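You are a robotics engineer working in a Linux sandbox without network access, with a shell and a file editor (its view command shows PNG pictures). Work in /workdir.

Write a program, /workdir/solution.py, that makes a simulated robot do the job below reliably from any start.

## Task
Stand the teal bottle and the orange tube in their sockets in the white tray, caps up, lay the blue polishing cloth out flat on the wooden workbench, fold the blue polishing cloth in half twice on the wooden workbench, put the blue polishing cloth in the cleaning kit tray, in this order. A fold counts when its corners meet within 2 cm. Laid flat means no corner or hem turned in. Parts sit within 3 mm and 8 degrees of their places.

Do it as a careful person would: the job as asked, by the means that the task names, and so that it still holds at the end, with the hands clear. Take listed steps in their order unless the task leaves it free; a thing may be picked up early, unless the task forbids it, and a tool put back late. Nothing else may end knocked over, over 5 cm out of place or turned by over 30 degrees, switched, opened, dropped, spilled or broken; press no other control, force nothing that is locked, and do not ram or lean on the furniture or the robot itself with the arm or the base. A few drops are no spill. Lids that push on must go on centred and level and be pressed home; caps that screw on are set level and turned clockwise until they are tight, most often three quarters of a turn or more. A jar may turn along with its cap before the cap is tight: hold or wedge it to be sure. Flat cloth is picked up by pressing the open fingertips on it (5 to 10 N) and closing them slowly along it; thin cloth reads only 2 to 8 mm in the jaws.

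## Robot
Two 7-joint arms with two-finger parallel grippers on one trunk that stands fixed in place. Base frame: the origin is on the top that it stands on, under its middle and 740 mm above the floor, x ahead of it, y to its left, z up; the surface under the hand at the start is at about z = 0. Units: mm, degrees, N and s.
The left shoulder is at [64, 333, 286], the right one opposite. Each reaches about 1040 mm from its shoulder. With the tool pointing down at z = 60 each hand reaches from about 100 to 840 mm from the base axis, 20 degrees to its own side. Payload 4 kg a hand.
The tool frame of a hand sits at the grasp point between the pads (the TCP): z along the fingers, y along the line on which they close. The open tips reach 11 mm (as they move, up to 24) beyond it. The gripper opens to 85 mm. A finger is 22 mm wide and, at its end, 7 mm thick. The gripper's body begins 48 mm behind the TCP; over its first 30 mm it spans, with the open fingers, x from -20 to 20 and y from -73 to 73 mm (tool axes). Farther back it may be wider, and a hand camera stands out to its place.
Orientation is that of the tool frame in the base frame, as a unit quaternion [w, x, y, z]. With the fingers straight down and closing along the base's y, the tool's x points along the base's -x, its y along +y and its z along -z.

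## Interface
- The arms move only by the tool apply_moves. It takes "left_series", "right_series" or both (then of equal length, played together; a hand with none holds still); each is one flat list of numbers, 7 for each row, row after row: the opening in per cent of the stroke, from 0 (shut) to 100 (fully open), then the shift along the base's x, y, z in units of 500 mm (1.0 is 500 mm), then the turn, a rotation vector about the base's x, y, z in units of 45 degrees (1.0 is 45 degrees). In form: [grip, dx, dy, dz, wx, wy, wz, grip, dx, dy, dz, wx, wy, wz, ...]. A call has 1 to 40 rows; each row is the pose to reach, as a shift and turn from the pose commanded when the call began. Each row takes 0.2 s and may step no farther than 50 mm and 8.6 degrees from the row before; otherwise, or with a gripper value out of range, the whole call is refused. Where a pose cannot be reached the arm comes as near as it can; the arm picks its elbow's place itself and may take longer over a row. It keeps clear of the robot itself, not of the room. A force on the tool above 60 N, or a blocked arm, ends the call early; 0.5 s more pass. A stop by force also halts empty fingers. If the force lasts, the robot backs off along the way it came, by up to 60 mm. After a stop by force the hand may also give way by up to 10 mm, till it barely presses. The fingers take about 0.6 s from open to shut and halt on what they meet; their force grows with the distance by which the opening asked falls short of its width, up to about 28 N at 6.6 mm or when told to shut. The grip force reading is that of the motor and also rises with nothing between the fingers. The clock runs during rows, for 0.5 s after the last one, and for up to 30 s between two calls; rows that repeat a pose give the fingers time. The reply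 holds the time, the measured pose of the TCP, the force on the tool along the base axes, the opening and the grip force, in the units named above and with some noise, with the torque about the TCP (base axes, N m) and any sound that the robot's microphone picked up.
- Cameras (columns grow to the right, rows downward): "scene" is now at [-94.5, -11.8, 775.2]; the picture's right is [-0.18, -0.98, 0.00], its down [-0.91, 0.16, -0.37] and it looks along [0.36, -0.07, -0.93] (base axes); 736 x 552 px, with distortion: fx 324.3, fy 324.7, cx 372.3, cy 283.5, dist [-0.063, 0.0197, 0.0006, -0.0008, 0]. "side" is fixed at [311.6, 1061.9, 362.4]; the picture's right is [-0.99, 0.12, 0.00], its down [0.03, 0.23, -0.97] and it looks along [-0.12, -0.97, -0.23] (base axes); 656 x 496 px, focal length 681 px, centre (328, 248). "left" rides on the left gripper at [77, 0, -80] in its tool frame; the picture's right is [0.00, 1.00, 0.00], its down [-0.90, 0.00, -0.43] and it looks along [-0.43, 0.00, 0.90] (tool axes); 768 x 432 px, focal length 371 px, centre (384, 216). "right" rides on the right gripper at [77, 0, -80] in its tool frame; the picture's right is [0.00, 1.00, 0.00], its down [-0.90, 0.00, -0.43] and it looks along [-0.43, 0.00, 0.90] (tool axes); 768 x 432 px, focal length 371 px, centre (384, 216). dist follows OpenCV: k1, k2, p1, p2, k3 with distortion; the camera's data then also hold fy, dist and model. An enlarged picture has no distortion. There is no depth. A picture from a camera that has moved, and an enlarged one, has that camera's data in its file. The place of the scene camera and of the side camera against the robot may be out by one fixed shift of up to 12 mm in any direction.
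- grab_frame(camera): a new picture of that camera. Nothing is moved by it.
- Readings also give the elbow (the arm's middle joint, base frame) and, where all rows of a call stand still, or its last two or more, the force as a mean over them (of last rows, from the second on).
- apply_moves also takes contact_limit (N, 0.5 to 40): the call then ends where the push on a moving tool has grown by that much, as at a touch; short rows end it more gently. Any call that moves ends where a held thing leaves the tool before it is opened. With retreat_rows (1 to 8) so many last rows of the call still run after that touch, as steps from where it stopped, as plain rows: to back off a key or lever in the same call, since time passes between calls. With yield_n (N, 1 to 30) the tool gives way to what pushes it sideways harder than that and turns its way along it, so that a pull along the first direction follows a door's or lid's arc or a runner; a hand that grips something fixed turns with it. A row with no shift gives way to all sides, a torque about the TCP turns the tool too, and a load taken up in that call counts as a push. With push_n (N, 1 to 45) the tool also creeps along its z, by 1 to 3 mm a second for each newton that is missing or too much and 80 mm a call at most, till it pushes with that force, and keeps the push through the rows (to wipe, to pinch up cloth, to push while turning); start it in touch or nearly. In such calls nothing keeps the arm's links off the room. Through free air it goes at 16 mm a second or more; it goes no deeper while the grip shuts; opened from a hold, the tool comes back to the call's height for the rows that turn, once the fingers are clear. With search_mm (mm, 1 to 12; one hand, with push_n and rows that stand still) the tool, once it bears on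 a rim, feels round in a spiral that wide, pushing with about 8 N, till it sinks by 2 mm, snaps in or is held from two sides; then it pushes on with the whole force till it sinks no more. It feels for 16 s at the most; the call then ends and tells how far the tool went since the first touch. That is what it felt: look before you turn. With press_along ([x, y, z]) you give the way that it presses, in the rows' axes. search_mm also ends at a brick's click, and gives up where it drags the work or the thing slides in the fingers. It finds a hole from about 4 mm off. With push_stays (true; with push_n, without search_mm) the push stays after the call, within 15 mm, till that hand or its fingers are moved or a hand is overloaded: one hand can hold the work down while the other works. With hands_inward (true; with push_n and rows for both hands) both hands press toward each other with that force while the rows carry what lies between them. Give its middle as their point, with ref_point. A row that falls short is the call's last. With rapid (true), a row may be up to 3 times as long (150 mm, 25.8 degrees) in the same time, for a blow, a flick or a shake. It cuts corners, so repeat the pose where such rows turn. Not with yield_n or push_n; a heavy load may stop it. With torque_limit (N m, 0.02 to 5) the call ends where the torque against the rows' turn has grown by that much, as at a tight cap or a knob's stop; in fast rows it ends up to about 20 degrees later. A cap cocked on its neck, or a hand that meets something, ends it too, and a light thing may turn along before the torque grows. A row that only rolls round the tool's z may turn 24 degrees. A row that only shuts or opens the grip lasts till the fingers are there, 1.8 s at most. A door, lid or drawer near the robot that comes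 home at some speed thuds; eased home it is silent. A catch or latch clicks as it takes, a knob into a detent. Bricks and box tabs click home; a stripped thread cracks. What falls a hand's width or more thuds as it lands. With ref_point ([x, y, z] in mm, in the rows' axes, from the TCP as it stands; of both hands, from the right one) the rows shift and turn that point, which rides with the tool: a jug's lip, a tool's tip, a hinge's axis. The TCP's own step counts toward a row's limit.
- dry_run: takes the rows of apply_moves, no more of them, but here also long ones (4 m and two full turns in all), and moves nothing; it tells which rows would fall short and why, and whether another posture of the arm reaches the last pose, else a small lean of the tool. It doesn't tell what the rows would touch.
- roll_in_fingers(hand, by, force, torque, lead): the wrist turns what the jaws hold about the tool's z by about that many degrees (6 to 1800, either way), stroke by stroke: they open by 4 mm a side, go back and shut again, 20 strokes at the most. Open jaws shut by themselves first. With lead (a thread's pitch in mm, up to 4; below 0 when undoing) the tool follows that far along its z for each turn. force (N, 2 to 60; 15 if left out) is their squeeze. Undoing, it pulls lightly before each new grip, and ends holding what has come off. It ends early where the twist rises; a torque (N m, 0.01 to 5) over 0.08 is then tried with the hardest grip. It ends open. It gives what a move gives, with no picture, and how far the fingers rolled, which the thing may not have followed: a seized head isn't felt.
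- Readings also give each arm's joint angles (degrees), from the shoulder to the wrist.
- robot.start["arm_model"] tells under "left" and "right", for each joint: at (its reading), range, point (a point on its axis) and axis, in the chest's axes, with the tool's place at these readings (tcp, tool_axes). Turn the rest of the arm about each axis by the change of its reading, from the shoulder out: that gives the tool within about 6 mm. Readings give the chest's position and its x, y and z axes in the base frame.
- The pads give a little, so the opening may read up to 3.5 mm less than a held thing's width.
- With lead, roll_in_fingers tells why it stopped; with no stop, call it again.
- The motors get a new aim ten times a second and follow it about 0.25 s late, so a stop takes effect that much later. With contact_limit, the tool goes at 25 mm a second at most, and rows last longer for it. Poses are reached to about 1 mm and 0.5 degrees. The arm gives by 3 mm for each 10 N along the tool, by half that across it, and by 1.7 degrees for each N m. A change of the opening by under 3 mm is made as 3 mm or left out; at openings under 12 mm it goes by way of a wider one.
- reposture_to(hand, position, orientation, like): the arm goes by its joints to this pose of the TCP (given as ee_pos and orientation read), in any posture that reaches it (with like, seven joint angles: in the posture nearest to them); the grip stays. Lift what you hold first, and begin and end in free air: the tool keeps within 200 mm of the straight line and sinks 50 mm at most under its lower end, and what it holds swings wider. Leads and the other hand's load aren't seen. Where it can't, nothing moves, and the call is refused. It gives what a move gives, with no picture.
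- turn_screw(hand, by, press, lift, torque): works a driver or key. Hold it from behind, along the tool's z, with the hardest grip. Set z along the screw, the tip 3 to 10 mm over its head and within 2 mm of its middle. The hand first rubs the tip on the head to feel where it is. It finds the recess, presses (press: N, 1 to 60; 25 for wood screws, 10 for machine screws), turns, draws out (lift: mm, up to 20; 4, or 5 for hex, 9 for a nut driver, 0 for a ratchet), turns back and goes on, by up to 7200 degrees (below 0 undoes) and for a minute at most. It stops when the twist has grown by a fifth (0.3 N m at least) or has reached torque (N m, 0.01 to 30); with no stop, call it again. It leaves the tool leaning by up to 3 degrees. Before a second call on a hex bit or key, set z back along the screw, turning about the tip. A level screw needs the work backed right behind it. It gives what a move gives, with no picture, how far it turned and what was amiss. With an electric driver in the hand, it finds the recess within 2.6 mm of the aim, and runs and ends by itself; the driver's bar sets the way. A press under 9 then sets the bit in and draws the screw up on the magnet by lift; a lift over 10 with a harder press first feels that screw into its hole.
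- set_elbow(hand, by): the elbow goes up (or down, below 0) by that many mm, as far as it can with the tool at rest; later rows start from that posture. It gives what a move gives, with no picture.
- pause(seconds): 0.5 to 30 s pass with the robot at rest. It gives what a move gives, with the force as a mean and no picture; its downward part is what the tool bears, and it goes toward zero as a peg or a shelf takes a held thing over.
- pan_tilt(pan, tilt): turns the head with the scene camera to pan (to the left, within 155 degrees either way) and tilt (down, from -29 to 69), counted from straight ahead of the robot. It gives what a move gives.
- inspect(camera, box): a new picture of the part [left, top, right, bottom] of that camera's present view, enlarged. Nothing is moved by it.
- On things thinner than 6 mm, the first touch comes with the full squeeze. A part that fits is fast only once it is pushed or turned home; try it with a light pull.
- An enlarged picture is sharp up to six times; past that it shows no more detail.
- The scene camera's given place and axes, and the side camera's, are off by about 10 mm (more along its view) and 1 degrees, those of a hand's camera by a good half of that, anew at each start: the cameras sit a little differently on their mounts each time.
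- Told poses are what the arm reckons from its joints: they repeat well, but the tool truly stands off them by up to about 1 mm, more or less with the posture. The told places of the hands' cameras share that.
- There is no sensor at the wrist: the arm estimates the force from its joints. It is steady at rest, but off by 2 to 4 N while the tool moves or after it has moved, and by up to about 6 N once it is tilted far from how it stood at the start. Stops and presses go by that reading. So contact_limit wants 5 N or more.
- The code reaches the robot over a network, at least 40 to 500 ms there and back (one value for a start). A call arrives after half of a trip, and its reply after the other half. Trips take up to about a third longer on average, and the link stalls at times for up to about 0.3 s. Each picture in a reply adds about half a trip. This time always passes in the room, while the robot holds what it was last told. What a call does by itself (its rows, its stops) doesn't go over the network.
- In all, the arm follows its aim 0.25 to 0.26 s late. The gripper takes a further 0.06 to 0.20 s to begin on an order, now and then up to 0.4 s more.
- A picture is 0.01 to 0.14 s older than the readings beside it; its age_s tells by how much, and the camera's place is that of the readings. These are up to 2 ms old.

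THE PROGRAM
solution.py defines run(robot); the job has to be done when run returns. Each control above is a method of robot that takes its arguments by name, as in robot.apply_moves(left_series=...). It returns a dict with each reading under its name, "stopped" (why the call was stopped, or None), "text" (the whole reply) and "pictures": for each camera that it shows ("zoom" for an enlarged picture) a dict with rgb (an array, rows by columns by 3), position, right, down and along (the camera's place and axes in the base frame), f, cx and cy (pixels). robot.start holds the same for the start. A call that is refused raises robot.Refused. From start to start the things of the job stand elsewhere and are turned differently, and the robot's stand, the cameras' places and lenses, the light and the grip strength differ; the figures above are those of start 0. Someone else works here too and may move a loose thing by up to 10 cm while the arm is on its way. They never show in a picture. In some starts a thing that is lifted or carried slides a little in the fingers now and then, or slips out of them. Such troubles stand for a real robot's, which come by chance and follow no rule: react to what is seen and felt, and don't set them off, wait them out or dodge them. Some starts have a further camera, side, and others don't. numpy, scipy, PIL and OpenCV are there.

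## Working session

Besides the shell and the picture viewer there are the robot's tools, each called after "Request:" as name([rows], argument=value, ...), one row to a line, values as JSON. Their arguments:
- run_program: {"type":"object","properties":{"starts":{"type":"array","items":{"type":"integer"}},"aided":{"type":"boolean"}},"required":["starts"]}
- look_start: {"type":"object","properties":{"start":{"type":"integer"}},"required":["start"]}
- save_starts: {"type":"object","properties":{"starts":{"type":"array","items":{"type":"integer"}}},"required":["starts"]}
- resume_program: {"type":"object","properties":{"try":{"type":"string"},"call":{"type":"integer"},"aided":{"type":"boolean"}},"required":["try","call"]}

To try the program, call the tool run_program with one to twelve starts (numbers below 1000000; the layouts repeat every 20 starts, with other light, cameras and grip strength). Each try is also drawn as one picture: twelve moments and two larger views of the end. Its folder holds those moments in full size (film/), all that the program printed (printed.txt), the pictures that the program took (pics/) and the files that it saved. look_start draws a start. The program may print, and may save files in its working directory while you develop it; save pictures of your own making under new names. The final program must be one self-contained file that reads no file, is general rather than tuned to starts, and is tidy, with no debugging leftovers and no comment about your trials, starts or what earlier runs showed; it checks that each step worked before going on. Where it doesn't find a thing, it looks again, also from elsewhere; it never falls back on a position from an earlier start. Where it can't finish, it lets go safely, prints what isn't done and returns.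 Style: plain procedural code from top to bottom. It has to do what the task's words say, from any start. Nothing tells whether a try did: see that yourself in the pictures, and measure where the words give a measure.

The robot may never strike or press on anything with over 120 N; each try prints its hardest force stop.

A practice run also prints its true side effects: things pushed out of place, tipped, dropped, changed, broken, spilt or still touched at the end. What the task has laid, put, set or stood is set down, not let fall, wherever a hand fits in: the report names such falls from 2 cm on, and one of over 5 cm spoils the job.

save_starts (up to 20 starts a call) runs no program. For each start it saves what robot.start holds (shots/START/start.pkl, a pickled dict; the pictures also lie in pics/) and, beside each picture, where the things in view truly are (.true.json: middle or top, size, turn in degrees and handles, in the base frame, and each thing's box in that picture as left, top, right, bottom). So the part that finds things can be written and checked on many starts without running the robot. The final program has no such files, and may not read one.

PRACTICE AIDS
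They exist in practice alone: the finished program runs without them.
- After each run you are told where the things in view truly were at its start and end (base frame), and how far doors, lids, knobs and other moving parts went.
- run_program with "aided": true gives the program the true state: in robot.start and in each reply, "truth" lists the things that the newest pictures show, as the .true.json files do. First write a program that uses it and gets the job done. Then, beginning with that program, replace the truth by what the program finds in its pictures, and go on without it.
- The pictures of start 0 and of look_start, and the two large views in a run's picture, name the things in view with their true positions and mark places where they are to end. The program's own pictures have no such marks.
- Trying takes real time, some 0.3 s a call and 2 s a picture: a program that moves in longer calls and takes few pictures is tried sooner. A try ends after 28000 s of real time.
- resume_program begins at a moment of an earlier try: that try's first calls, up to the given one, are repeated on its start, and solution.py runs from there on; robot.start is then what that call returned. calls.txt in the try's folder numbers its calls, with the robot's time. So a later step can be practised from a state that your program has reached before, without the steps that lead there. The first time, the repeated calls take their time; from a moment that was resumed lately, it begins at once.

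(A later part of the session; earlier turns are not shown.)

```bash
cd /workdir; cat src/d_cloth.py
```

```text
# -------------------------------------------------------- seeing the cloth

def see_cloth(view, z=2.0):
    """The outline of the cloth."""
    rgb, cells = overhead(view, view["position"] + 400 * view["axes"][:, 2], 450, z, 1.0)
    found = patches(morph(coloured(rgb, "blue"), cv2.MORPH_OPEN, 3), 4000)
    if not found:
        return None
    contour = max(cv2.findContours(found[0].astype(np.uint8), cv2.RETR_EXTERNAL, cv2.CHAIN_APPROX_NONE)[0], key=len)
    return cells[contour[:, 0, 1], contour[:, 0, 0]]


def see_wall(view):
    """Notes where the bench ends at the wall, if the picture shows it."""
    rgb, cells = overhead(view, (720, view["position"][1] + 120), 120, 0, 2.0)
    wood = np.nonzero(coloured(rgb, "wood").mean(1) > 0.5)[0]
    if len(wood) > 10 and wood[-1] < len(rgb) - 15 and rgb[wood[-1] + 12].any(1).mean() > 0.8:
        state["wall"] = cells[wood[-1], 0, 0]


def overview(place):
    """Parks the left hand and sees the cloth's outline from above with the right one."""
    others = [(420, 60), (420, -130), (420, 200), (300, 60)]
    for _ in range(7):
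        place = np.clip(place, (280, -330), (520, 200))
        p, r = viewpoint(at(place - 64 * LEFT, 0), -90, -36, 400)
        goals = {"right": (p, r, STROKE), "left": leg("left", [330, max(370, place[1] + 300), 180], attitude(20), STROKE)}
        try:
            travel({hand: [goal] for hand, goal in goals.items()})
        except Trouble:
            swing(goals)
        view = look()
        see_wall(view)
        outline = see_cloth(view)
        if outline is None and not others:
            break
        middle = others.pop(0) if outline is None else np.clip(rectangle(outline)[0], (280, -330), (520, 200))
        if outline is not None and np.linalg.norm(middle - place) < 55:
            return outline
        place = middle
    raise Trouble("the cloth was not found")


def fit_line(points):
    """A point and the direction of the line through these points, and their scatter about it."""
    middle = points.mean(0)
    _, spread, axes = np.linalg.svd(points - middle, full_matrices=False)
    return middle, axes[0], spread[-1] / np.sqrt(len(points))


def meeting(a, b):
    return a[0] + a[1] * np.linalg.lstsq(np.c_[a[1], -b[1]], b[0] - a[0], rcond=None)[0][0]


def quadrilateral(outline):
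    """Where the outline's four sides meet: far left, near left, near right and far right."""
    middle, axis, _, _ = rectangle(outline)
    lines = []
    for angle in wrap(heading(axis), 90) + np.arange(4) * 90:
        out, along = (outline - middle) @ toward(angle), (outline - middle) @ toward(angle + 90)
        side = outline[(out > 0) & (np.abs(along) < 0.75 * along.max())]
        lines.append(fit_line(side if len(side) > 5 else outline[out > 0]))
    return np.array([meeting(lines[i], lines[(i + 1) % 4]) for i in range(4)])


def outermost(outline, guess, a, b):
    """The corner of the tightest right angle, open against a and b, round the outline near the guess."""
    distances = np.linalg.norm(outline - guess, axis=1)
    near = outline[distances < distances.min() + 30]
    return np.linalg.solve([a, b], [np.percentile(near @ a, 95), np.percentile(near @ b, 95)])


def free_corners(outline):
    """The sharp right angles of an outline, best first: their flaw, tip and heading into the cloth."""
    found = []
    for i, point in enumerate(outline):
        edges = [fit_line(outline[(i + way * np.arange(3, 28)) % len(outline)]) for way in (1, -1)]
        a, b = (edge[1] * np.sign(edge[1] @ (edge[0] - point)) for edge in edges)
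        if abs(a @ b) < 0.6:
            tip, inward = meeting(*edges), unit(a + b)
            if depth_in(outline, tip + 15 * inward) > 0:
                flaw = edges[0][2] + edges[1][2] + 4 * abs(a @ b) + np.linalg.norm(tip - point) / 3
                found.append((flaw, tip, heading(inward)))
    corners = []
    for corner in sorted(found, key=lambda corner: corner[0]):
        if all(np.linalg.norm(corner[1] - other[1]) > 40 for other in corners):
            corners.append(corner)
    return corners


def shape_of(outline):
    """What the outline shows: the cloth "flat", in "half", in "quarters" or "crumpled"."""
    corners = quadrilateral(outline)
    sides = np.linalg.norm(corners - np.roll(corners, 1, 0), axis=1) / CLOTH
    missing = max(np.linalg.norm(outline - corner, axis=1).min() for corner in corners)
    print('shape', np.round(sides * CLOTH), round(missing), 'wall', round(state["wall"])) #DBG
    whole, halved = np.abs(sides - 1) < 0.09, np.abs(sides - 0.49) < 0.11
    if np.all(np.abs(sides - 1) < 0.05) and missing < 24:
        return "flat"
    if whole[::2].all() and halved[1::2].all() and missing < 25:
        return "half"
    if halved.all() and missing < 30:
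        return "quarters"
    return "crumpled"


def rucked(outline):
    """Whether a shadow on the folded cloth shows a layer that lies turned back."""
    shade = cv2.GaussianBlur(overhead(look(), rectangle(outline)[0], 45, 5, 1.0)[0][..., 2], (0, 0), 1.5)
    print('ruck %.2f' % (np.percentile(shade, 1) / np.median(shade))) #DBG
    return np.percentile(shade, 1) < 0.65 * np.median(shade)


def unmoved(outline, spot):
    """Whether the right camera still finds the cloth's outline round this spot where it was."""
    rgb, cells = overhead(look(), spot, 42, 3, 3.0)
    depth = np.array([depth_in(outline, cell) for cell in cells.reshape(-1, 2)])
    wrong = np.where(depth > 0, coloured(rgb, "wood").ravel(), coloured(rgb, "blue").ravel())
    print('  unmoved %.3f' % np.mean(wrong & (np.abs(depth) > 8))) #DBG
    return np.mean(wrong & (np.abs(depth) > 8)) < 0.06


# ------------------------------------------------------- handling the cloth

def hover(outline, tips, axes, widths):
    """Brings the open hands over their spots and makes sure that the cloth is still under them."""
    travel({hand: [tip_leg(hand, at(tips[hand], 60), axes[hand], widths[hand])] for hand in tips})
    if "right" in tips and not unmoved(outline, tips["right"][:2]):
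        raise Trouble("the cloth has been moved")


def gather(rows, push):
    """Plays rows that close pressed fingers on the cloth. A pleat that gives way between them is no slip."""
    try:
        play(rows, push_n=push)
    except Slip:
        play({hand: [(*pose(hand), 0)] * 3 for hand in rows}, push_n=push)


def bite(hands, width, push):
    """Presses the open fingertips on the cloth and closes them evenly along it."""
    shares = (1, 1, 1, 1, 0.7, 0.4, 0, 0, 0)
    gather({hand: [(*pose(hand), share * width) for share in shares] for hand in hands}, push)


def pinch(outline, spots, axes, width, push):
    """Takes up the cloth at these spots, with a wider bite where the first one comes up empty."""
    hover(outline, spots, axes, dict.fromkeys(spots, width))
    hands = list(spots)
    for width in (width, width + 6):
        travel({hand: [tip_leg(hand, at(spots[hand], z), axes[hand], width) for z in (14, 7)] for hand in hands})
        bite(hands, width, push)
        hands = [hand for hand in hands if not holding(hand)]
        if not hands:
            return
        print('missed', hands) #DBG
        travel({hand: [tip_leg(hand, at(spots[hand], 25), axes[hand], width)] for hand in hands})
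    raise Trouble("the fingers took up no cloth")


def wedged(hands, thickness):
    """The hands whose pads are kept apart by cloth caught crosswise, so that lower layers are not clamped."""
    print('held', [gap(hand) for hand in hands]) #DBG
    return [hand for hand in hands if gap(hand) > thickness]


def bites_of(hands):
    return {hand: (tip_of(hand)[:2], pose(hand)[1]) for hand in hands}


def work_round(bites, way, stops):
    """Takes the fingertips round their bites through stops of shift along the way, height, tilt and opening."""
    travel({hand: [tip_leg(hand, at(spot + shift * way, z), tipped(r, way, tilt), opening)
                   for shift, z, tilt, opening in stops] for hand, (spot, r) in bites.items()})


def bite_again(hands):
    """Opens and shuts the fingers on the spot."""
    gather({hand: [tip_leg(hand, tip_of(hand), pose(hand)[1], opening) for opening in (20, 20, 20, 0, 0, 0)]
            for hand in hands}, 4.5)


def bite_deeper(hands, way):
    """Gathers more cloth, from the side that lies that way, into the pleats."""
    work_round(bites_of(hands), way, [(0, 2, 0, 18)] * 2 + [(0, 12, 0, 18)] + [(10, z, 0, 34) for z in (12, 12, 6)])
    bite(hands, 34, 11)


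def bite_aslant(hands, way, tilt):
    """Shuts the tilted fingers on the pleats, which turns crosswise cloth upright, and takes them at their foot again."""
    bites = bites_of(hands)
    work_round(bites, way, [(0, 2, 0, 22)] * 2 + [(0, 11, tilt, 22)])
    set_fingers(hands, 0)
    work_round(bites, way, [(0, 9, 0, 0), (0, 9, 0, 20), (0, 9, 0, 20), (0, 4, 0, 20)])
    bite(hands, 20, 9)


def check_bites():
    if not all(holding(hand) for hand in HANDS):
        raise Trouble("the fingers took up no cloth")


def nip(outline, edges, inward, depths, axes):
    """Takes up both layers at an edge: one finger stays on the cloth, the other rolls in from the bare bench."""
    def place(hand, opening):
        r = tipped(axes[hand], -inward, np.degrees(np.arctan2(1.5, max(opening, 14) + 7)))
        outward = unit(np.cross(r[:, 2], np.cross(at(-inward, 0), r[:, 2])))
        return at(edges[hand] + depths[hand] * inward, 0) + outward * opening / 2, r

    widths = {hand: depths[hand] + 8.5 for hand in edges}
    first = {hand: place(hand, widths[hand]) for hand in edges}
    hover(outline, {hand: first[hand][0] for hand in edges}, {hand: first[hand][1] for hand in edges}, widths)
    travel({hand: [tip_leg(hand, first[hand][0] + 9.75 * UP, first[hand][1])] for hand in edges})
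    asked = [1, 1, 1, 1, 0.8, 0.6, 0.4, 0.24, 0, 0, 0]
    reached = [1, 1, 1, 0.8, 0.6, 0.4, 0.24, 0.1, 0.1, 0.1, 0.1]
    rows = {hand: [] for hand in edges}
    for hand in edges:
        origin = pose(hand)[0] + 14 * first[hand][1][:, 2] - first[hand][0]
        for share, lagging in zip(asked, reached):
            tip, r = place(hand, lagging * widths[hand])
            rows[hand].append((origin + tip - 14 * r[:, 2], r, share * widths[hand]))
    gather(rows, 9)
    for _ in range(3):
        if wedged(HANDS, 5.5):
            bite_again(wedged(HANDS, 5.5))
    for tilt in (33, 25, 40):
        if wedged(["right"], 5.5):
            bite_aslant(["right"], inward, tilt)
    check_bites()


def let_go(axes, way, opening):
    """Opens the fingers on the laid cloth and draws them out of it."""
    set_fingers(axes, opening)
    travel({hand: [leg(hand, pose(hand)[0] - 30 * pose(hand)[1][:, 2] + at(8 * way, 0)),
                   leg(hand, at(pose(hand)[0][:2] + 25 * way, 110), axes[hand])] for hand in axes})


def smooth(ends, axes, way):
    """Strokes the top layers out to these ends: one finger holds them while the other opens away from it."""
    def stroke(hand, short, z, opening):
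        return tip_leg(hand, at(ends[hand] - short * way, z), tipped(axes[hand], way, -4), opening)

    travel({hand: [stroke(hand, 68, z, 14) for z in (60, 12, 1.5)] for hand in ends}, 160.0)
    play({hand: [stroke(hand, 75 - opening / 2, 1 + opening / 29, opening) for opening in np.linspace(14, 84, 9)]
          for hand in ends})
    travel({hand: [stroke(hand, 33, 50, 84), stroke(hand, 10, 55, 0)] for hand in ends})


def facing(out):
    """Attitudes for both hands close together, the right one farther out, with their cameras on the outer sides."""
    return {"right": attitude(heading(out) - 180, 2), "left": attitude(heading(out), 8)}


def finish_fold(ends, way):
    """Smooths the second fold, presses its curled corners down and takes the hands away."""
    out = toward(heading(way) + 90)
    smooth({"right": ends["right"] + 2 * out, "left": ends["left"] + 4 * out}, facing(out), way)
    corner, r = ends["right"] + 2 * out - 4 * way, tipped(facing(out)["right"], way, 15)
    travel({"right": [tip_leg("right", at(corner, z), r, 0) for z in (35, 2, 2, 2, 2, 55)]}, 100.0)
    travel({"left": [leg("left", at(ends["left"] - 340 * way - 20 * out, 150), attitude(20), STROKE)],
            "right": [leg("right", at(ends["right"], 170), attitude(-140), STROKE)]})
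    return ends["right"] - 70 * way - 50 * out


def close_in(spots, way, opening):
    """Brings the hands in from both sides toward their spots on the folded cloth; its open end lies that way."""
    out = toward(heading(way) + 90)
    swing({"right": leg("right", at(spots["right"] + 110 * way, 170), attitude(-150), opening),
           "left": leg("left", at(spots["left"] - 120 * way - 25 * out, 150), attitude(10), opening)})


def work_middle():
    """The line on the bench, beside the tray, along which the cloth is worked."""
    return float(np.clip(state["tray"]["middle"][1] + 420, 20, 45))


def spread(outline):
    """Lifts the cloth by two corners, lets it hang out and lays it by drawing it forward over the bench."""
    corners = free_corners(outline)
    print('  corners', [(round(f, 1), *np.round(p), round(b)) for f, p, b in corners[:4]]) #DBG
    pairs = [dict(left=a, right=b) for a in corners for b in corners
             if a[1][1] > b[1][1] and 130 < np.linalg.norm(a[1] - b[1]) < 1.05 * CLOTH]
    if pairs:
        chosen = min(pairs, key=lambda pair: sum(flaw - tip[0] / 100 for flaw, tip, _ in pair.values()))
    else:
        tip = outline[outline[:, 0].argmax()]
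        chosen = dict(right=corners[0] if corners else (0, tip, heading(outline.mean(0) - tip)))
    spots, first, last = {}, {}, {}
    for hand, (_, tip, inward) in chosen.items():
        inward += {"left": -28, "right": 6}[hand]
        spots[hand] = tip + 7 * toward(inward)
        yaw = SIDE[hand] * (wrap(SIDE[hand] * inward + 90 - 20, 180) + 20)
        first[hand] = attitude(yaw)
        last[hand] = attitude(yaw + wrap(-SIDE[hand] * 45 - yaw, 180))
    pinch(outline, spots, first, 54, 8)
    middle, half = work_middle(), CLOTH / 2 - 20

    def hold(hand, x, z, tilt, slant=0.0):
        across, sag = half * toward(slant)
        tip = [x, middle + SIDE[hand] * across, z - 2 * sag * (hand == "right")]
        return tip_leg(hand, tip, turn([0.3 * slant, 0, 0]) @ tipped(last[hand], AHEAD, tilt))

    travel({hand: [leg(hand, at(pose(hand)[0], 110)), hold(hand, 320, 200, 20), hold(hand, 200, 282, 38)]
            for hand in spots}, 150.0)
    # Hanging askew for a moment takes some of the skew out of the weave.
    travel({hand: [hold(hand, 200, 312, 45, 48)] * 3 + [hold(hand, 200, 282, 38)] for hand in spots}, 150.0)
    path = ((295, 238, 26), (470, 62, 8), (525, 28, -12.5), (545, 26, -25))
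    travel({hand: [hold(hand, *point) for point in path] for hand in spots}, 130.0)
    set_fingers(spots, 40)
    travel({hand: [leg(hand, at(pose(hand)[0], 80))] for hand in spots})
    return np.array([425, middle])


def fold_once(outline):
    """Lifts the flat cloth by the ends of its middle line, so that it hangs in half, and lays it toward the robot."""
    far_left, near_left, near_right, far_right = quadrilateral(outline)
    across, ahead = unit(near_left - near_right), unit(far_left - near_left + far_right - near_right)
    near_left, near_right = outermost(outline, near_left, -ahead, across), outermost(outline, near_right, -ahead, -across)
    print('  near', I(near_left), I(near_right)) #DBG
    across, half = unit(near_left - near_right), CLOTH / 2 - 15
    middle = (near_left + near_right) / 2 + CLOTH / 2 * ahead
    spots = {hand: middle + SIDE[hand] * half * across for hand in HANDS}
    pinch(outline, spots, {hand: attitude(heading(across) - 90 + SIDE[hand] * 90) for hand in HANDS}, 37, 9)
    axes = {hand: attitude(SIDE[hand] * 90) for hand in HANDS}
    crease = np.array([348.0, work_middle()])

    def hold(hand, short, z, tilt):
        tip = at(crease + short * AHEAD + SIDE[hand] * half * LEFT, z)
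        return tip_leg(hand, tip, tipped(axes[hand], -AHEAD, tilt))

    travel({hand: [tip_leg(hand, at(tip_of(hand), 149), pose(hand)[1]), hold(hand, 219, 144, 18)] for hand in HANDS}, 140.0)
    path = ((109, 108, 18), (53, 64, 15), (15, 26.5, 15), (0, 7.7, 15))
    travel({hand: [hold(hand, *point) for point in path] for hand in HANDS}, 110.0)
    let_go(axes, -AHEAD / 2, 30)
    return crease + 70 * AHEAD


def fold_again(outline):
    """Takes the strip's left end at both its corners, turns it over onto the right end and smooths it."""
    far_left, near_left, near_right, far_right = quadrilateral(outline)
    way = unit(far_right - far_left)
    out = toward(heading(way) + 90)
    axes = facing(out)
    edges = {"right": outermost(outline, far_left, -way, out) - 22 * out}
    apart = max(92.0, (edges["right"] - near_left) @ out - 20)
    edges["left"] = near_left + ((edges["right"] - near_left) @ out - apart) * out
    ends = {"right": outermost(outline, far_right, way, out) - 22 * out + 3 * way}
    ends["left"] = near_right + ((ends["right"] - near_right) @ out - apart) * out
    print('  apart %d' % apart) #DBG
    depths = {"right": 40, "left": 41}
    travel({"right": [leg("right", at(edges["right"] + 220 * way, 170), attitude(-150))],
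            "left": [leg("left", at(edges["left"] - 100 * way - 25 * out, 150), attitude(10))]})
    nip(outline, edges, way, depths, axes)

    def hold(hand, share, z, turned):
        first, last = edges[hand] + (depths[hand] - 2) * way, ends[hand] - {"right": 43, "left": 38}[hand] * way
        r = tipped(axes[hand], way, turned * {"right": 55, "left": 31}[hand])
        return tip_leg(hand, at(first + share * (last - first), z), r)

    path = ((0.04, 30, 0), (0.2, 68, 0.1), (0.45, 84, 0.45), (0.7, 72, 0.8), (0.9, 42, 0.93), (1, 21, 1))
    travel({hand: [hold(hand, *point) for point in path] for hand in HANDS}, 125.0)
    set_fingers(HANDS, 24)
    travel({hand: [leg(hand, pose(hand)[0] + at(25 * way, 6)), leg(hand, pose(hand)[0] + at(45 * way, 30)),
                   tip_leg(hand, at(ends[hand] - 40 * way, 70), axes[hand])] for hand in HANDS}, 110.0)
    return finish_fold(ends, way)


def stroke_out(outline):
    """Strokes a layer that lies turned back on the folded cloth out to the open end."""
    far_left, _, _, far_right = quadrilateral(outline)
    way = unit(far_right - far_left)
    out = toward(heading(way) + 90)
    ends = {"right": far_right - 30 * out, "left": far_right - 127 * out}
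    close_in({hand: ends[hand] - 110 * way for hand in HANDS}, way, 14)
    smooth({hand: ends[hand] - 60 * way for hand in HANDS}, facing(out), way)
    return finish_fold(ends, way)


def put_away(outline):
    """Pinches up all layers along the last crease, carries the cloth hanging and draws it out flat in the tray."""
    locate_tray()
    far_left, near_left, _, _ = quadrilateral(outline)
    out = unit(far_left - near_left)
    lead, way = toward(heading(out) + 90), state["tray"]["axis"]
    far, near = outermost(outline, far_left, lead, out), outermost(outline, near_left, lead, -out)
    apart, width = max(98.0, (far - near) @ out - 48), 70
    end = compartment() + np.clip(LEFT_REACH - compartment()[1], 57, 68) * way
    spots, first, last, ends = {}, {}, {}, {}
    for hand in HANDS:
        spot = (far + near) / 2 - SIDE[hand] * apart / 2 * out
        beside = outline[(np.abs((outline - spot) @ out) < 14) & ((outline - spot) @ lead > -40)]
        spots[hand] = spot + lead * (np.median(beside @ lead) - spot @ lead - width / 2 - 4)
        first[hand], last[hand] = (attitude(heading(v) - 180 + SIDE[hand] * 90, 4) for v in (lead, way))
        ends[hand] = end + SIDE[hand] * apart / 2 * toward(heading(way) + 90)

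    def lift(hand, back, z, tilt):
        return tip_leg(hand, at(spots[hand] - back * lead, z), tipped(first[hand], lead, tilt), 0)

    def hold(hand, short, z, tilt, opening=0):
        return tip_leg(hand, at(ends[hand] - short * way, FLOOR + z), tipped(last[hand], way, tilt), opening)

    def stroke(short, z, openings):
        play({hand: [hold(hand, short + opening / 2, z, 1, opening) for opening in openings] for hand in HANDS}, push_n=7)

    close_in(spots, -lead, width)
    pinch(outline, spots, first, width, 11)
    bite_deeper(wedged(["left"], 9) + ["right"], -lead)
    for tilt in (33, -33):
        if wedged(HANDS, 9):
            bite_aslant(wedged(HANDS, 9), lead, tilt)
    check_bites()
    travel({hand: [lift(hand, 8, 35, 5), lift(hand, 45, 110, 20), lift(hand, 70, 145, 20), hold(hand, 130, 135, 22)]
            for hand in HANDS}, 130.0)
    dbg_report('Thang') #DBG
    path = ((132, 101, 22), (95, 72, 20), (45, 42, 10), (8, 20, 0), (0, 7, 1))
    travel({hand: [hold(hand, *point) for point in path] for hand in HANDS}, 80.0)
    stroke(0, 7, np.r_[13, 13, np.linspace(13, 44, 8)])
    travel({hand: [hold(hand, 22, 40, 1, 44)] + [hold(hand, 32, z, 1, 44) for z in (40, 36, 8)] for hand in HANDS}, 120.0)
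    stroke(10, 8, np.r_[44, 44, 44, np.linspace(44, STROKE, 6)])
    travel({hand: [hold(hand, 52, 40, 3, STROKE), hold(hand, 20, 130, 10, STROKE)] for hand in HANDS}, 150.0)
    travel({"left": [leg("left", [300, 100, 170], attitude(20), STROKE)]})
    return compartment()


def slide_in(shift):
    """Slides the cloth in the tray by that much under the right hand's fingertips."""
    r = attitude(heading(state["tray"]["axis"]) + 90, 4)

    def hold(share, z):
        return tip_leg("right", at(compartment() + (share - 0.5) * shift, FLOOR + z), r, 40)

    swing({"right": hold(0, 130)}, {"right": [hold(0, 8), hold(1, 8)]})
    travel({"right": [hold(0, 36), hold(0, 8)]}, 120.0)
    play({"right": [hold(share, 8) for share in np.r_[0, 0, np.linspace(0, 1, 8), 1]]}, push_n=7)
    travel({"right": [hold(1, 130)]}, 150.0)
```

```bash
cd /workdir; cat src/b_sight.py; cat t/elb.py; cat t/mark.py; cat t/fake11.py; nproc
```

```text
# ----------------------------------------------------------------- cameras

def project(view, points):
    """Pixels of base-frame points in a picture."""
    local = (np.asarray(points, float) - view["position"]) @ view["axes"]
    return np.array([view["cx"], view["cy"]]) - 0.5 + view["f"] * local[..., :2] / np.maximum(local[..., 2:], 1.0)


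def redraw(view, points):
    """The picture's colours at a grid of base-frame points; black where it shows nothing."""
    pixels = project(view, points).astype(np.float32)
    return cv2.remap(view["rgb"], pixels[..., 0], pixels[..., 1], cv2.INTER_LINEAR)


def overhead(view, centre, half, z, step):
    """The picture redrawn on the level plane z, with the base-frame place of each cell."""
    offsets = np.arange(-half, half + step / 2, step)
    cells = np.stack(np.meshgrid(centre[0] + offsets, centre[1] + offsets, indexing="ij"), -1)
    return redraw(view, np.dstack([cells, np.full(cells.shape[:2], float(z))])), cells


def remounted(view, error):
    """The view with its camera shifted and turned on its mount."""
    position, axes = view["told"]
    return dict(view, position=position + axes @ error[:3], axes=axes @ turn(error[3:]))


def as_view(picture):
    """A picture of the right camera with its colour cast and the known error of its mount taken out."""
    told = (np.array(picture["position"], float), np.array([picture[k] for k in ("right", "down", "along")]).T)
    view = remounted(dict(picture, told=told, rgb=picture["rgb"].astype(np.float32) / 255), state["mount"])
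    if "gain" not in state:
        bench = overhead(view, (400, 0), 300, 0, 4)[0].reshape(-1, 3)
        state["gain"] = WOOD / np.median(bench[(bench[:, 0] > 0.15) & (bench[:, 0] > 1.15 * bench[:, 2])], 0)
    view["rgb"] *= state["gain"]
    return view


def look():
    return as_view(call("grab_frame", camera="right")["pictures"]["right"])


def viewpoint(target, yaw, lean, distance):
    """The hand's pose from which its camera looks at the target."""
    r = attitude(yaw, lean)
    return np.asarray(target, float) - r @ (CAMERA + unit([-0.43, 0, 0.90]) * distance), r


def coloured(rgb, name):
    hue, saturation, value = np.moveaxis(cv2.cvtColor(rgb, cv2.COLOR_RGB2HSV), -1, 0)
    hues, saturations, dimmest = COLOURS[name]
    return ((hue >= hues[0]) & (hue <= hues[1]) & (saturation >= saturations[0])
            & (saturation <= saturations[1]) & (value >= dimmest))


def patches(mask, least):
    """The connected parts of a mask with at least that many cells, largest first."""
    count, labels, stats, _ = cv2.connectedComponentsWithStats(mask.astype(np.uint8))
    order = sorted(range(1, count), key=lambda i: -stats[i, cv2.CC_STAT_AREA])
    return [labels == i for i in order if stats[i, cv2.CC_STAT_AREA] >= least]


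def morph(mask, operation, size):
    kernel = cv2.getStructuringElement(cv2.MORPH_ELLIPSE, (size, size))
    return cv2.morphologyEx(mask.astype(np.uint8), operation, kernel) > 0


def hull(mask):
    return cv2.fillConvexPoly(np.zeros(mask.shape, np.uint8), cv2.convexHull(cv2.findNonZero(mask.astype(np.uint8))), 1) > 0


def rectangle(points):
    """Middle, unit vector of the long side, length and width of the tightest rectangle."""
    corners = cv2.boxPoints(cv2.minAreaRect(np.asarray(points, np.float32))).astype(float)
    long, short = sorted([corners[1] - corners[0], corners[2] - corners[1]], key=np.linalg.norm, reverse=True)
    return corners.mean(0), unit(long), np.linalg.norm(long), np.linalg.norm(short)


def depth_in(outline, point):
    """How far a point lies inside an outline; below 0 outside."""
    return cv2.pointPolygonTest(outline.astype(np.float32), (float(point[0]), float(point[1])), True)


def view_from(target, yaw, lean, distance):
    """Takes the right hand to a viewpoint, leaning more where its wrist would come near the wall, and looks."""
    for more in range(0, 50, 5):
        p, r = viewpoint(target, yaw, lean + more, distance)
        if (p - WRIST * r[:, 2])[0] < state["wall"] - WALL_MARGIN - 20:
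            break
    swing({"right": (p, r, STROKE)})
    return look()


def search(see, first):
    """Looks over the bench with the right hand until something is seen."""
    places = [(380, -230), (360, -450), (380, 0), (520, -300), (330, -660), (220, -170), (520, -50)]
    for place in [first] + places:
        try:
            found = see(view_from(at(place, 0), 0, -10, 350))
        except Trouble:
            continue
        if found is not None:
            return found
    return None


# ------------------------------------------------------------ tray, sockets

def see_tray(view):
    """The white tray's rectangle, at the height of its rim, and the coloured rings in it, widest first."""
    rgb, cells = overhead(view, view["position"] + 300 * view["axes"][:, 2], 420, 30, 1.0)
    for white in patches(coloured(rgb, "white"), 9000):
        inside = hull(white)
        middle, axis, length, width = rectangle(cells[inside])
        if 240 < length < 310 and 180 < width < 250:
            rings = patches(morph(coloured(rgb, "bright") & morph(inside, cv2.MORPH_ERODE, 11), cv2.MORPH_OPEN, 3), 300)
            rings = [cells[hull(ring)] for ring in rings]
            rings = [ring.mean(0) for ring in rings if rectangle(ring)[2] < 75 and rectangle(ring)[3] > 22]
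            return dict(middle=middle, axis=axis, length=length, width=width, rings=rings, view=view)
    return None


def see_empty_tray(view):
    tray = see_tray(view)
    return tray if tray is not None and len(tray["rings"]) == 2 else None


def see_ring(view, guess):
    """Middle, inner and outer radius of a ring's top, on the plane of the guess, and how plain it is."""
    step, half = 0.25, 58.0
    rgb, _ = overhead(view, guess, half, guess[2], step)
    shades = cv2.GaussianBlur(np.log(rgb + 0.05), (0, 0), 1.5)
    shades = np.dstack([shades.mean(2), 2 * (shades[..., 0] - shades[..., 1]), 2 * (shades[..., 2] - shades[..., 1])])
    slopes = np.gradient(shades, axis=0), np.gradient(shades, axis=1)
    spokes = toward(np.arange(0, 360, 7.5)).T.astype(np.float32)

    def edges(middle, radii):
        points = ((middle + radii[:, None, None] * spokes + half) / step).astype(np.float32)
        along = [cv2.remap(slope, points[..., 1], points[..., 0], cv2.INTER_LINEAR) for slope in slopes]
        return np.sqrt(np.linalg.norm(along[0] * spokes[:, :1] + along[1] * spokes[:, 1:], axis=-1)).mean(-1)

    def best(middles, radii):
        edge = np.array([edges(middle, radii) for middle in middles])
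        apart = radii[None, :] - radii[:, None]
        inner, outer = np.nonzero((apart > 3.5) & (apart < 12))
        pairs = edge[:, inner] + edge[:, outer]
        i, pair = np.unravel_index(pairs.argmax(), pairs.shape)
        return middles[i], radii[inner[pair]], radii[outer[pair]], pairs.max() / (2 * np.median(edge))

    def grid(extent, pitch):
        line = np.arange(-extent, extent + pitch / 2, pitch)
        return np.stack(np.meshgrid(line, line), -1).reshape(-1, 2)

    middle, inner, outer, plainness = best(grid(24.0, 0.8), np.arange(7.0, 30.0, 0.5))
    close = np.arange(-0.6, 0.61, 0.1)
    middle, inner, outer, _ = best(middle + grid(0.8, 0.08), np.r_[inner + close, outer + close])
    return at(guess[:2] + middle, guess[2]), inner, outer, plainness


def fit_mount(sightings, rings):
    """The camera's error on its mount and the rings' places that best explain all sightings."""
    def misses(x):
        pixels = [project(remounted(view, x[:6]), x[6 + 3 * i:9 + 3 * i]) - pixel for view, i, pixel in sightings]
        return np.r_[np.ravel(pixels), x[:3] / 8, x[3:6] / 1.0]

    fit = least_squares(misses, np.r_[np.zeros(6), np.ravel(rings)], loss="soft_l1")
    return fit.x[:6], fit.x[6:].reshape(-1, 3), np.abs(fit.fun[:-6])


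def survey_tray():
    """Finds the tray and its sockets, and from several views of them the right camera's error."""
    views = ((0, -20, 240, 90), (0, -5, 250, -110), (-55, -30, 200, 0), (-115, -5, 250, 40),
             (-90, -30, 370, 0), (-85, -20, 250, -70), (-30, -15, 250, 50), (-140, -20, 240, 0))
    place = (360, -420)
    for attempt in range(3):
        tray = search(see_empty_tray, place)
        if tray is None:
            break
        guesses = [at(ring, 30) for ring in tray["rings"]]
        place = np.mean(tray["rings"], 0)
        sightings = []
        for yaw, lean, distance, aside in views:
            beyond = max((ring - place) @ toward(yaw) for ring in tray["rings"])
            target = at(place + aside * toward(yaw + 90) + beyond * toward(yaw), 20)
            try:
                view = view_from(target, yaw - 10 * attempt, lean, distance)
            except Trouble:
                continue
            for i, guess in enumerate(guesses):
                top, _, _, plainness = see_ring(view, guess)
                print('  ring', i, np.round(top, 1), round(plainness, 2)) #DBG
                if plainness > PLAIN:
                    sightings.append((view, i, project(view, top)))
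            while len(sightings) >= 10 and min(np.bincount([i for _, i, _ in sightings], minlength=2)) >= 3:
                error, rings, misses = fit_mount(sightings, guesses)
                print('  mount', np.round(error, 2), np.round(rings, 1).tolist(), np.round(misses.max(), 2)) #DBG
                if misses.max() < 1.5:
                    tray = see_tray(remounted(tray["view"], error)) or tray
                    tray["axis"] = tray["axis"] * np.sign(tray["axis"] @ (tray["middle"] - place))
                    state.update(mount=error, tray=tray, sockets={"teal": rings[0], "orange": rings[1]})
                    return
                sightings.pop(misses.argmax() // 2)
    raise Trouble("the tray's sockets were not found")


def in_tray_axes(offsets):
    """Offsets on the bench as measures along and across the tray."""
    axis = state["tray"]["axis"]
    return offsets @ np.array([axis, toward(heading(axis) + 90)]).T


def clear_of_tray(outline):
    """How far the outline keeps from the tray."""
    tray = state["tray"]
    return (np.abs(in_tray_axes(outline - tray["middle"])) - [tray["length"] / 2, tray["width"] / 2]).max(1).min()


def compartment():
    """The middle of the tray's large compartment."""
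    tray = state["tray"]
    divider = (state["sockets"]["teal"][:2] - tray["middle"]) @ tray["axis"] + 34
    return tray["middle"] + (divider + tray["length"] / 2 - 2) / 2 * tray["axis"]


def locate_tray():
    """Looks at the tray again and, if it was moved, carries its sockets along."""
    old = state["tray"]
    tray = search(see_tray, old["middle"] - 60 * old["axis"])
    if tray is None:
        raise Trouble("the tray was not found again")
    spin = wrap(heading(tray["axis"]) - heading(old["axis"]), 180)
    print('  tray', np.round(tray["middle"], 1), round(spin, 1), round(tray["length"]), round(tray["width"])) #DBG
    if np.linalg.norm(tray["middle"] - old["middle"]) > 6 or abs(spin) > 3:
        for colour, socket in state["sockets"].items():
            state["sockets"][colour] = at(tray["middle"], 0) + turn([0, 0, spin]) @ (socket - at(old["middle"], 0))
        state["tray"] = dict(tray, axis=toward(heading(old["axis"]) + spin))
    return tray["view"]


import sys,os
exec(open('/workdir/t/lib.py').read())
def sim(hand,q,route,start):
    P=[forward(hand,q)[2]]
    for row in steps({hand:start},{hand:route},200.0)[hand]:
        q=follow(hand,q,row); P.append(forward(hand,q)[2])
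    return q,np.array(P)
if __name__=='__main__':
  for k in sorted(int(d) for d in os.listdir('/workdir/shots')):
    fresh(k); out=[]
    for hand in HANDS:
        st=pose(hand)
        opts=[sim(hand,joints(hand),[(np.array([230.0, SIDE[hand] * 520, 200.0]), attitude(SIDE[hand] * yaw), STROKE)],st) for yaw in (0,40,80)]
        q,P=min(opts,key=lambda o:abs(o[0][6])); i=P[:,3,0].argmax()
        out.append('%s p%s el0%s max%s row%d end%s'%(hand[0],np.round(st[0]).astype(int),np.round(P[0,3]).astype(int),np.round(P[i,3]).astype(int),i,np.round(P[-1,3]).astype(int)))
    if k%20==17 or k in (0,41,100,109,112,120,121,122,123,143): print(k,' | '.join(out))
import sys
exec(open('/workdir/t/lib.py').read())
def runs_(m):
    d=np.flatnonzero(np.diff(np.r_[0,m,0].astype(int))); return ' '.join('%d-%d'%(a,b) for a,b in zip(d[::2],d[1::2]))
for a in sys.argv[1:]:
    d,c,n=a.split(':'); d='/workdir/runs/'+d; F=run_dir(d)
    for m in n.split(','):
        v=load([x for x in F if x.endswith('/%03d_right.png'%int(m))][0])
        strip=v['rgb'][:,372:397]; k=coloured(strip/np.maximum(strip.max(2,keepdims=True),0.05),c).mean(1)>0.5
        print(d[-3:],m,runs_(k), round(v['f']),round(v['cx']),round(v['cy']))
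import sys,os,glob,json,cv2; sys.path.insert(0,'/workdir/t')
from fake import *
k=int(sys.argv[1]); off=np.array({3:(0,50),17:(-50,-50)}.get(k%20,(0,0)),float); st=G['state']
class F2(Fake):
    width=0
    def apply_moves(s,**kw):
        r=super().apply_moves(**kw)
        if s.width and 'right_series' in kw and kw['right_series'][-7]==0: r['right_finger_gap']=s.now['right_finger_gap']=s.width
        return r
f=F2(k,[[[296,162,13],[296,162,13],[296,162,13],[296,162,13]]]*2)
def poly(P):
    P=np.array(P,float); return np.vstack([np.linspace(P[i],P[(i+1)%len(P)],int(np.linalg.norm(P[i]-P[(i+1)%len(P)])),endpoint=False) for i in range(len(P))])
def sq(x0,x1,y0,y1): return poly([[x1,y1],[x0,y1],[x0,y0],[x1,y0]])
def survey():
    st['tray']=dict(middle=off+[340,-385],axis=np.array([0,1.]),length=272,width=212); st['sockets']={'teal':np.r_[off+[299.5,-487],27.5],'orange':np.r_[off+[389.3,-487],27.5]}
    G['view_from'](np.r_[off+[345,-487],0],-115,-5,250)
G["quick_survey"]=G["survey_tray"]=survey; G['unmoved']=lambda *a:True
P={'orange':dict(colour='orange',middle=off+[330,-205],capped=True,axis=G['toward'](90),radius=9.3,length=51,floor=0.),
   'teal':dict(colour='teal',middle=off+[455,-197],capped=True,axis=G['toward'](float(os.environ.get('H',5))),radius=16,length=87,floor=0.)}
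G['see_part']=lambda v,c:P[c]; G['still_there']=lambda p:True; G['see_tray']=lambda v:dict(st['tray'],view=v); G['grip_mark']=lambda c:np.zeros(432,bool); G['stands']=lambda v,c:True
_sp=G['stand_part']
def sp(c):
    f.width=2*P[c]['radius']; _sp(c); f.width=0; print('==',c,round(f.t))
G['stand_part']=sp
_la=G['lay_aside']
def la(g): _la(g); P[g['colour']]=G['spare_place'](P[g['colour']]); print('relaid at',P[g['colour']]['middle'])
G['lay_aside']=la
def wall(v): st['wall']=738+off[0]
G['see_wall']=wall
crumple=poly(np.array([[431,176],[385,154],[300,170],[290,120],[340,-20],[385,-76],[440,-28],[470,90]])+off)
stage=[0]
for i,n in enumerate(('spread','fold_once','fold_again','put_away')):
    def wrapd(fn=G[n],i=i,n=n):
        def g(o):
            t=f.t; r=fn(o); stage[0]=i+1; print('==',n,round(f.t-t)); return r
        return g
    G[n]=wrapd()
def see(v,z=2):
    y=G['work_middle'](); x=340
    return [crumple,sq(282,572,y-140,y+150),sq(x,x+145,y-145,y+148),sq(x-3,x+145,y-158,y-8),sq(268,415,-415,-268)+off][stage[0]]
G['see_cloth']=see
_be=G['best_elbow']
def be(h,q,poses):
    r=_be(h,q,poses)
    if len(sys.argv)>2 and (r[0] or r[1]<len(poses)):
        for g in poses:
            q=G['follow'](h,q,g)
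            if G['room'](h,q)<0: print('     binds',h,np.round(q),np.round(G['forward'](h,q)[2][[3,5]]).tolist()); break
    return r
G['best_elbow']=be
if len(sys.argv)>2: G['print']=print
MODE=os.environ.get('M','')
_g=G['gap']
if 'w' in MODE: G['gap']=lambda h: 10.5 if stage[0] in (2,3) and st['opening'][h]==0 and (h=='right' or 'l' in MODE) else _g(h)
G['rucked']=lambda o:'r' in MODE
if 'o' in MODE:
    n=[0]
    def see2(v,z=2):
        o=see(v,z)
        if stage[0]==4 and n[0]<1: n[0]+=1; return o+[10,-45]
        return o
    G['see_cloth']=see2
_am=F2.apply_moves
def am(s,**kw):
    r=_am(s,**kw)
    if stage[0]==int(os.environ.get('S',9)):
        print('   t%d'%s.t,*[(h[0],np.round(G['pose'](h)[0]).astype(int).tolist(),np.round(G['joints'](h)).astype(int).tolist(),np.round(G['forward'](h,G['joints'](h))[2][[3,5]]).astype(int).tolist(),round(float(G['room'](h,G['joints'](h))),1)) for h in os.environ['HH'].split()])
    return r
F2.apply_moves=am
G['run'](f)
L=open('log.txt').read() if os.path.exists('log.txt') else ''
print('END',round(f.t),f.worst,'rep',L.count('reposture'),'elbows',L.count('elbow'),'troubles',L.count('While'),'short',L.count('SHORT'))
2
```

```bash
cd /workdir; cat t/lib.py; python3 t/elb.py; ls runs | tail -15; head -30 runs/046_start117/printed.txt; head -20 runs/046_start117/calls.txt
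```

```text
import pickle, glob, json, time, numpy as np, cv2
exec(''.join(open(f).read() for f in sorted(glob.glob('/workdir/src/[a-z]_*.py'))))
np.set_printoptions(precision=2, suppress=True, linewidth=160)
def trace(*a): pass
def dbg_report(*a): pass
def fresh(k=0):
    s=pickle.load(open(f'/workdir/shots/{k}/start.pkl','rb')); state.pop('gain',0)
    state.update(now=s, chest=np.array(s['chest position'],float), model=s['arm_model'], opening={h:85 for h in HANDS}, mount=np.zeros(6), wall=715.)
def load(path):
    j=json.load(open(path.replace('.png','.json'))); j['rgb']=cv2.imread(path)[...,::-1].copy()
    return as_view(j)
def run_dir(d):
    """sets gain and mount of a run; gives its right pictures"""
    fresh(0); F=sorted(glob.glob(d+'/pics/*_right.png')); load(F[0])
    try:
        for l in open(d+'/log.txt'):
            if l.startswith('  mount'): state['mount']=np.array(l.split('[')[1].split(']')[0].split(),float)
    except FileNotFoundError: pass
    return F
def show(ims, cols=3, out='/workdir/v/a.png'):
    ims=[(np.clip(i,0,1)*255).astype(np.uint8)[...,::-1] if i.dtype!=np.uint8 else i[...,::-1] for i in ims]
    h=max(i.shape[0] for i in ims); w=max(i.shape[1] for i in ims)
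    ims=[np.pad(i,((0,h-i.shape[0]),(0,w-i.shape[1]),(0,0))) for i in ims]
    while len(ims)%cols: ims.append(ims[0]*0)
    cv2.imwrite(out,np.vstack([np.hstack(ims[i:i+cols]) for i in range(0,len(ims),cols)]))
0 l p[278 253 334] el0[ 11 410 696] max[ 58 344 707] row10 end[ 58 344 707] | r p[ 447 -109  218] el0[ 244 -308  664] max[ 244 -308  664] row0 end[  63 -340  707]
17 l p[403 221 218] el0[173 360 690] max[173 360 690] row0 end[ 62 341 706] | r p[ 362 -102  218] el0[ 173 -294  690] max[ 173 -294  690] row0 end[  65 -339  707]
41 l p[427 336 260] el0[164 480 665] max[164 480 665] row0 end[ 39 364 705] | r p[453 -80 218] el0[ 249 -280  658] max[ 249 -280  658] row0 end[  64 -339  706]
57 l p[444 314 269] el0[257 568 572] max[257 568 572] row0 end[-65 599 585] | r p[ 360 -108  218] el0[ 172 -300  690] max[ 172 -300  690] row0 end[  65 -339  706]
77 l p[537 323 262] el0[305 536 559] max[305 536 559] row0 end[-60 541 630] | r p[363 -99 261] el0[ 138 -279  696] max[ 138 -279  696] row0 end[  67 -338  707]
100 l p[500 441 218] el0[249 306 661] max[249 306 661] row0 end[ 66 338 706] | r p[459 -35 218] el0[ 255 -242  648] max[ 255 -242  648] row0 end[  65 -339  706]
109 l p[307 218 292] el0[122 459 682] max[122 459 682] row0 end[-62 550 623] | r p[ 448 -103  240] el0[ 238 -304  666] max[ 238 -304  666] row0 end[  63 -340  706]
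112 l p[275 257 310] el0[  9 407 697] max[ 64 339 707] row10 end[ 64 339 707] | r p[372 -63 280] el0[ 160 -274  691] max[ 160 -274  691] row0 end[  66 -338  707]
117 l p[397 233 218] el0[161 358 693] max[161 358 693] row0 end[ 62 341 706] | r p[ 441 -597  294] el0[ 383 -291  552] max[ 383 -291  552] row0 end[ 325 -234  598]
120 l p[448 308 268] el0[275 570 557] max[275 570 557] row0 end[-64 614 571] | r p[454 -73 219] el0[ 248 -273  658] max[ 248 -273  658] row0 end[  64 -339  706]
121 l p[284 247 342] el0[ 50 453 688] max[ 50 453 688] row0 end[-40 482 665] | r p[370 -68 270] el0[ 161 -275  691] max[ 161 -275  691] row0 end[  66 -338  707]
122 l p[435 327 264] el0[169 465 669] max[169 465 669] row0 end[ 48 355 706] | r p[371 -59 269] el0[ 167 -271  689] max[ 167 -271  689] row0 end[  66 -338  707]
123 l p[440 448 290] el0[174 615 574] max[174 615 574] row0 end[-62 549 624] | r p[460 -19 218] el0[ 255 -227  644] max[ 255 -227  644] row0 end[  65 -339  706]
137 l p[320 199 262] el0[ 69 334 706] max[ 69 334 706] row0 end[ 65 339 706] | r p[ 361 -107  218] el0[ 170 -297  691] max[ 170 -297  691] row0 end[  65 -339  706]
143 l p[260 272 303] el0[ 34 481 678] max[ 34 481 678] row0 end[-36 472 670] | r p[376 -13 276] el0[ 169 -231  680] max[ 169 -231  680] row0 end[  66 -338  707]
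157 l p[397 232 218] el0[181 401 683] max[181 401 683] row0 end[ 57 346 706] | r p[ 360 -108  265] el0[ 124 -273  698] max[ 124 -273  698] row0 end[  67 -338  707]
177 l p[514 382 272] el0[348 124 514] max[348 124 514] row0 end[302 233 617] | r p[453 -79 282] el0[ 381 -382  553] max[ 381 -382  553] row0 end[ -50 -663  519]
197 l p[408 213 218] el0[173 344 691] max[173 344 691] row0 end[ 63 340 707] | r p[371 -65 218] el0[ 181 -262  683] max[ 181 -262  683] row0 end[  66 -338  707]
217 l p[370 274 218] el0[162 460 673] max[162 460 673] row0 end[ 12 396 699] | r p[365 -91 218] el0[ 175 -283  688] max[ 175 -283  688] row0 end[  65 -339  706]
237 l p[315 206 279] el0[ 55 338 706] max[ 66 338 706] row11 end[ 66 338 706] | r p[367 -82 218] el0[ 177 -277  686] max[ 177 -277  686] row0 end[  65 -338  706]
257 l p[303 223 300] el0[ 27  74 619] max[ 82 244 698] row7 end[ 77 329 707] | r p[363 -98 218] el0[ 172 -288  690] max[ 172 -288  690] row0 end[  65 -339  707]
277 l p[393 238 218] el0[159 367 693] max[159 367 693] row0 end[ 62 342 706] | r p[ 360 -110  243] el0[ 157 -304  695] max[ 157 -304  695] row0 end[  65 -339  707]
297 l p[436 323 282] el0[244  76 567] max[249 205 641] row7 end[248 240 651] | r p[ 360 -108  218] el0[ 169 -298  691] max[ 169 -298  691] row0 end[  65 -339  707]
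317 l p[414 201 286] el0[140  46 586] max[149 207 679] row8 end[128 291 699] | r p[368 -77 218] el0[ 180 -275  685] max[ 180 -275  685] row0 end[  65 -339  707]
337 l p[380 260 218] el0[167 436 679] max[167 436 679] row0 end[ 47 356 706] | r p[ 441 -596  293] el0[ 382 -291  554] max[ 382 -291  554] row0 end[ 322 -234  601]
045_start56
045_start57
045_start58
046_start100
046_start101
046_start103
046_start104
046_start106
046_start108
046_start109
046_start111
046_start112
046_start115
046_start117
046_start119
Stopping here: stopped in row 9 (right hand): the arm was blocked (upper arm on something outside); the commanded pose is now the measured one
Not done: stand the teal bottle in its socket; stand the orange tube in its socket; lay the cloth out flat; fold the cloth in half; fold it in half again; put it in the tray
1 3.3 s apply_moves
2 4.1 s apply_moves
3 5.0 s apply_moves
```

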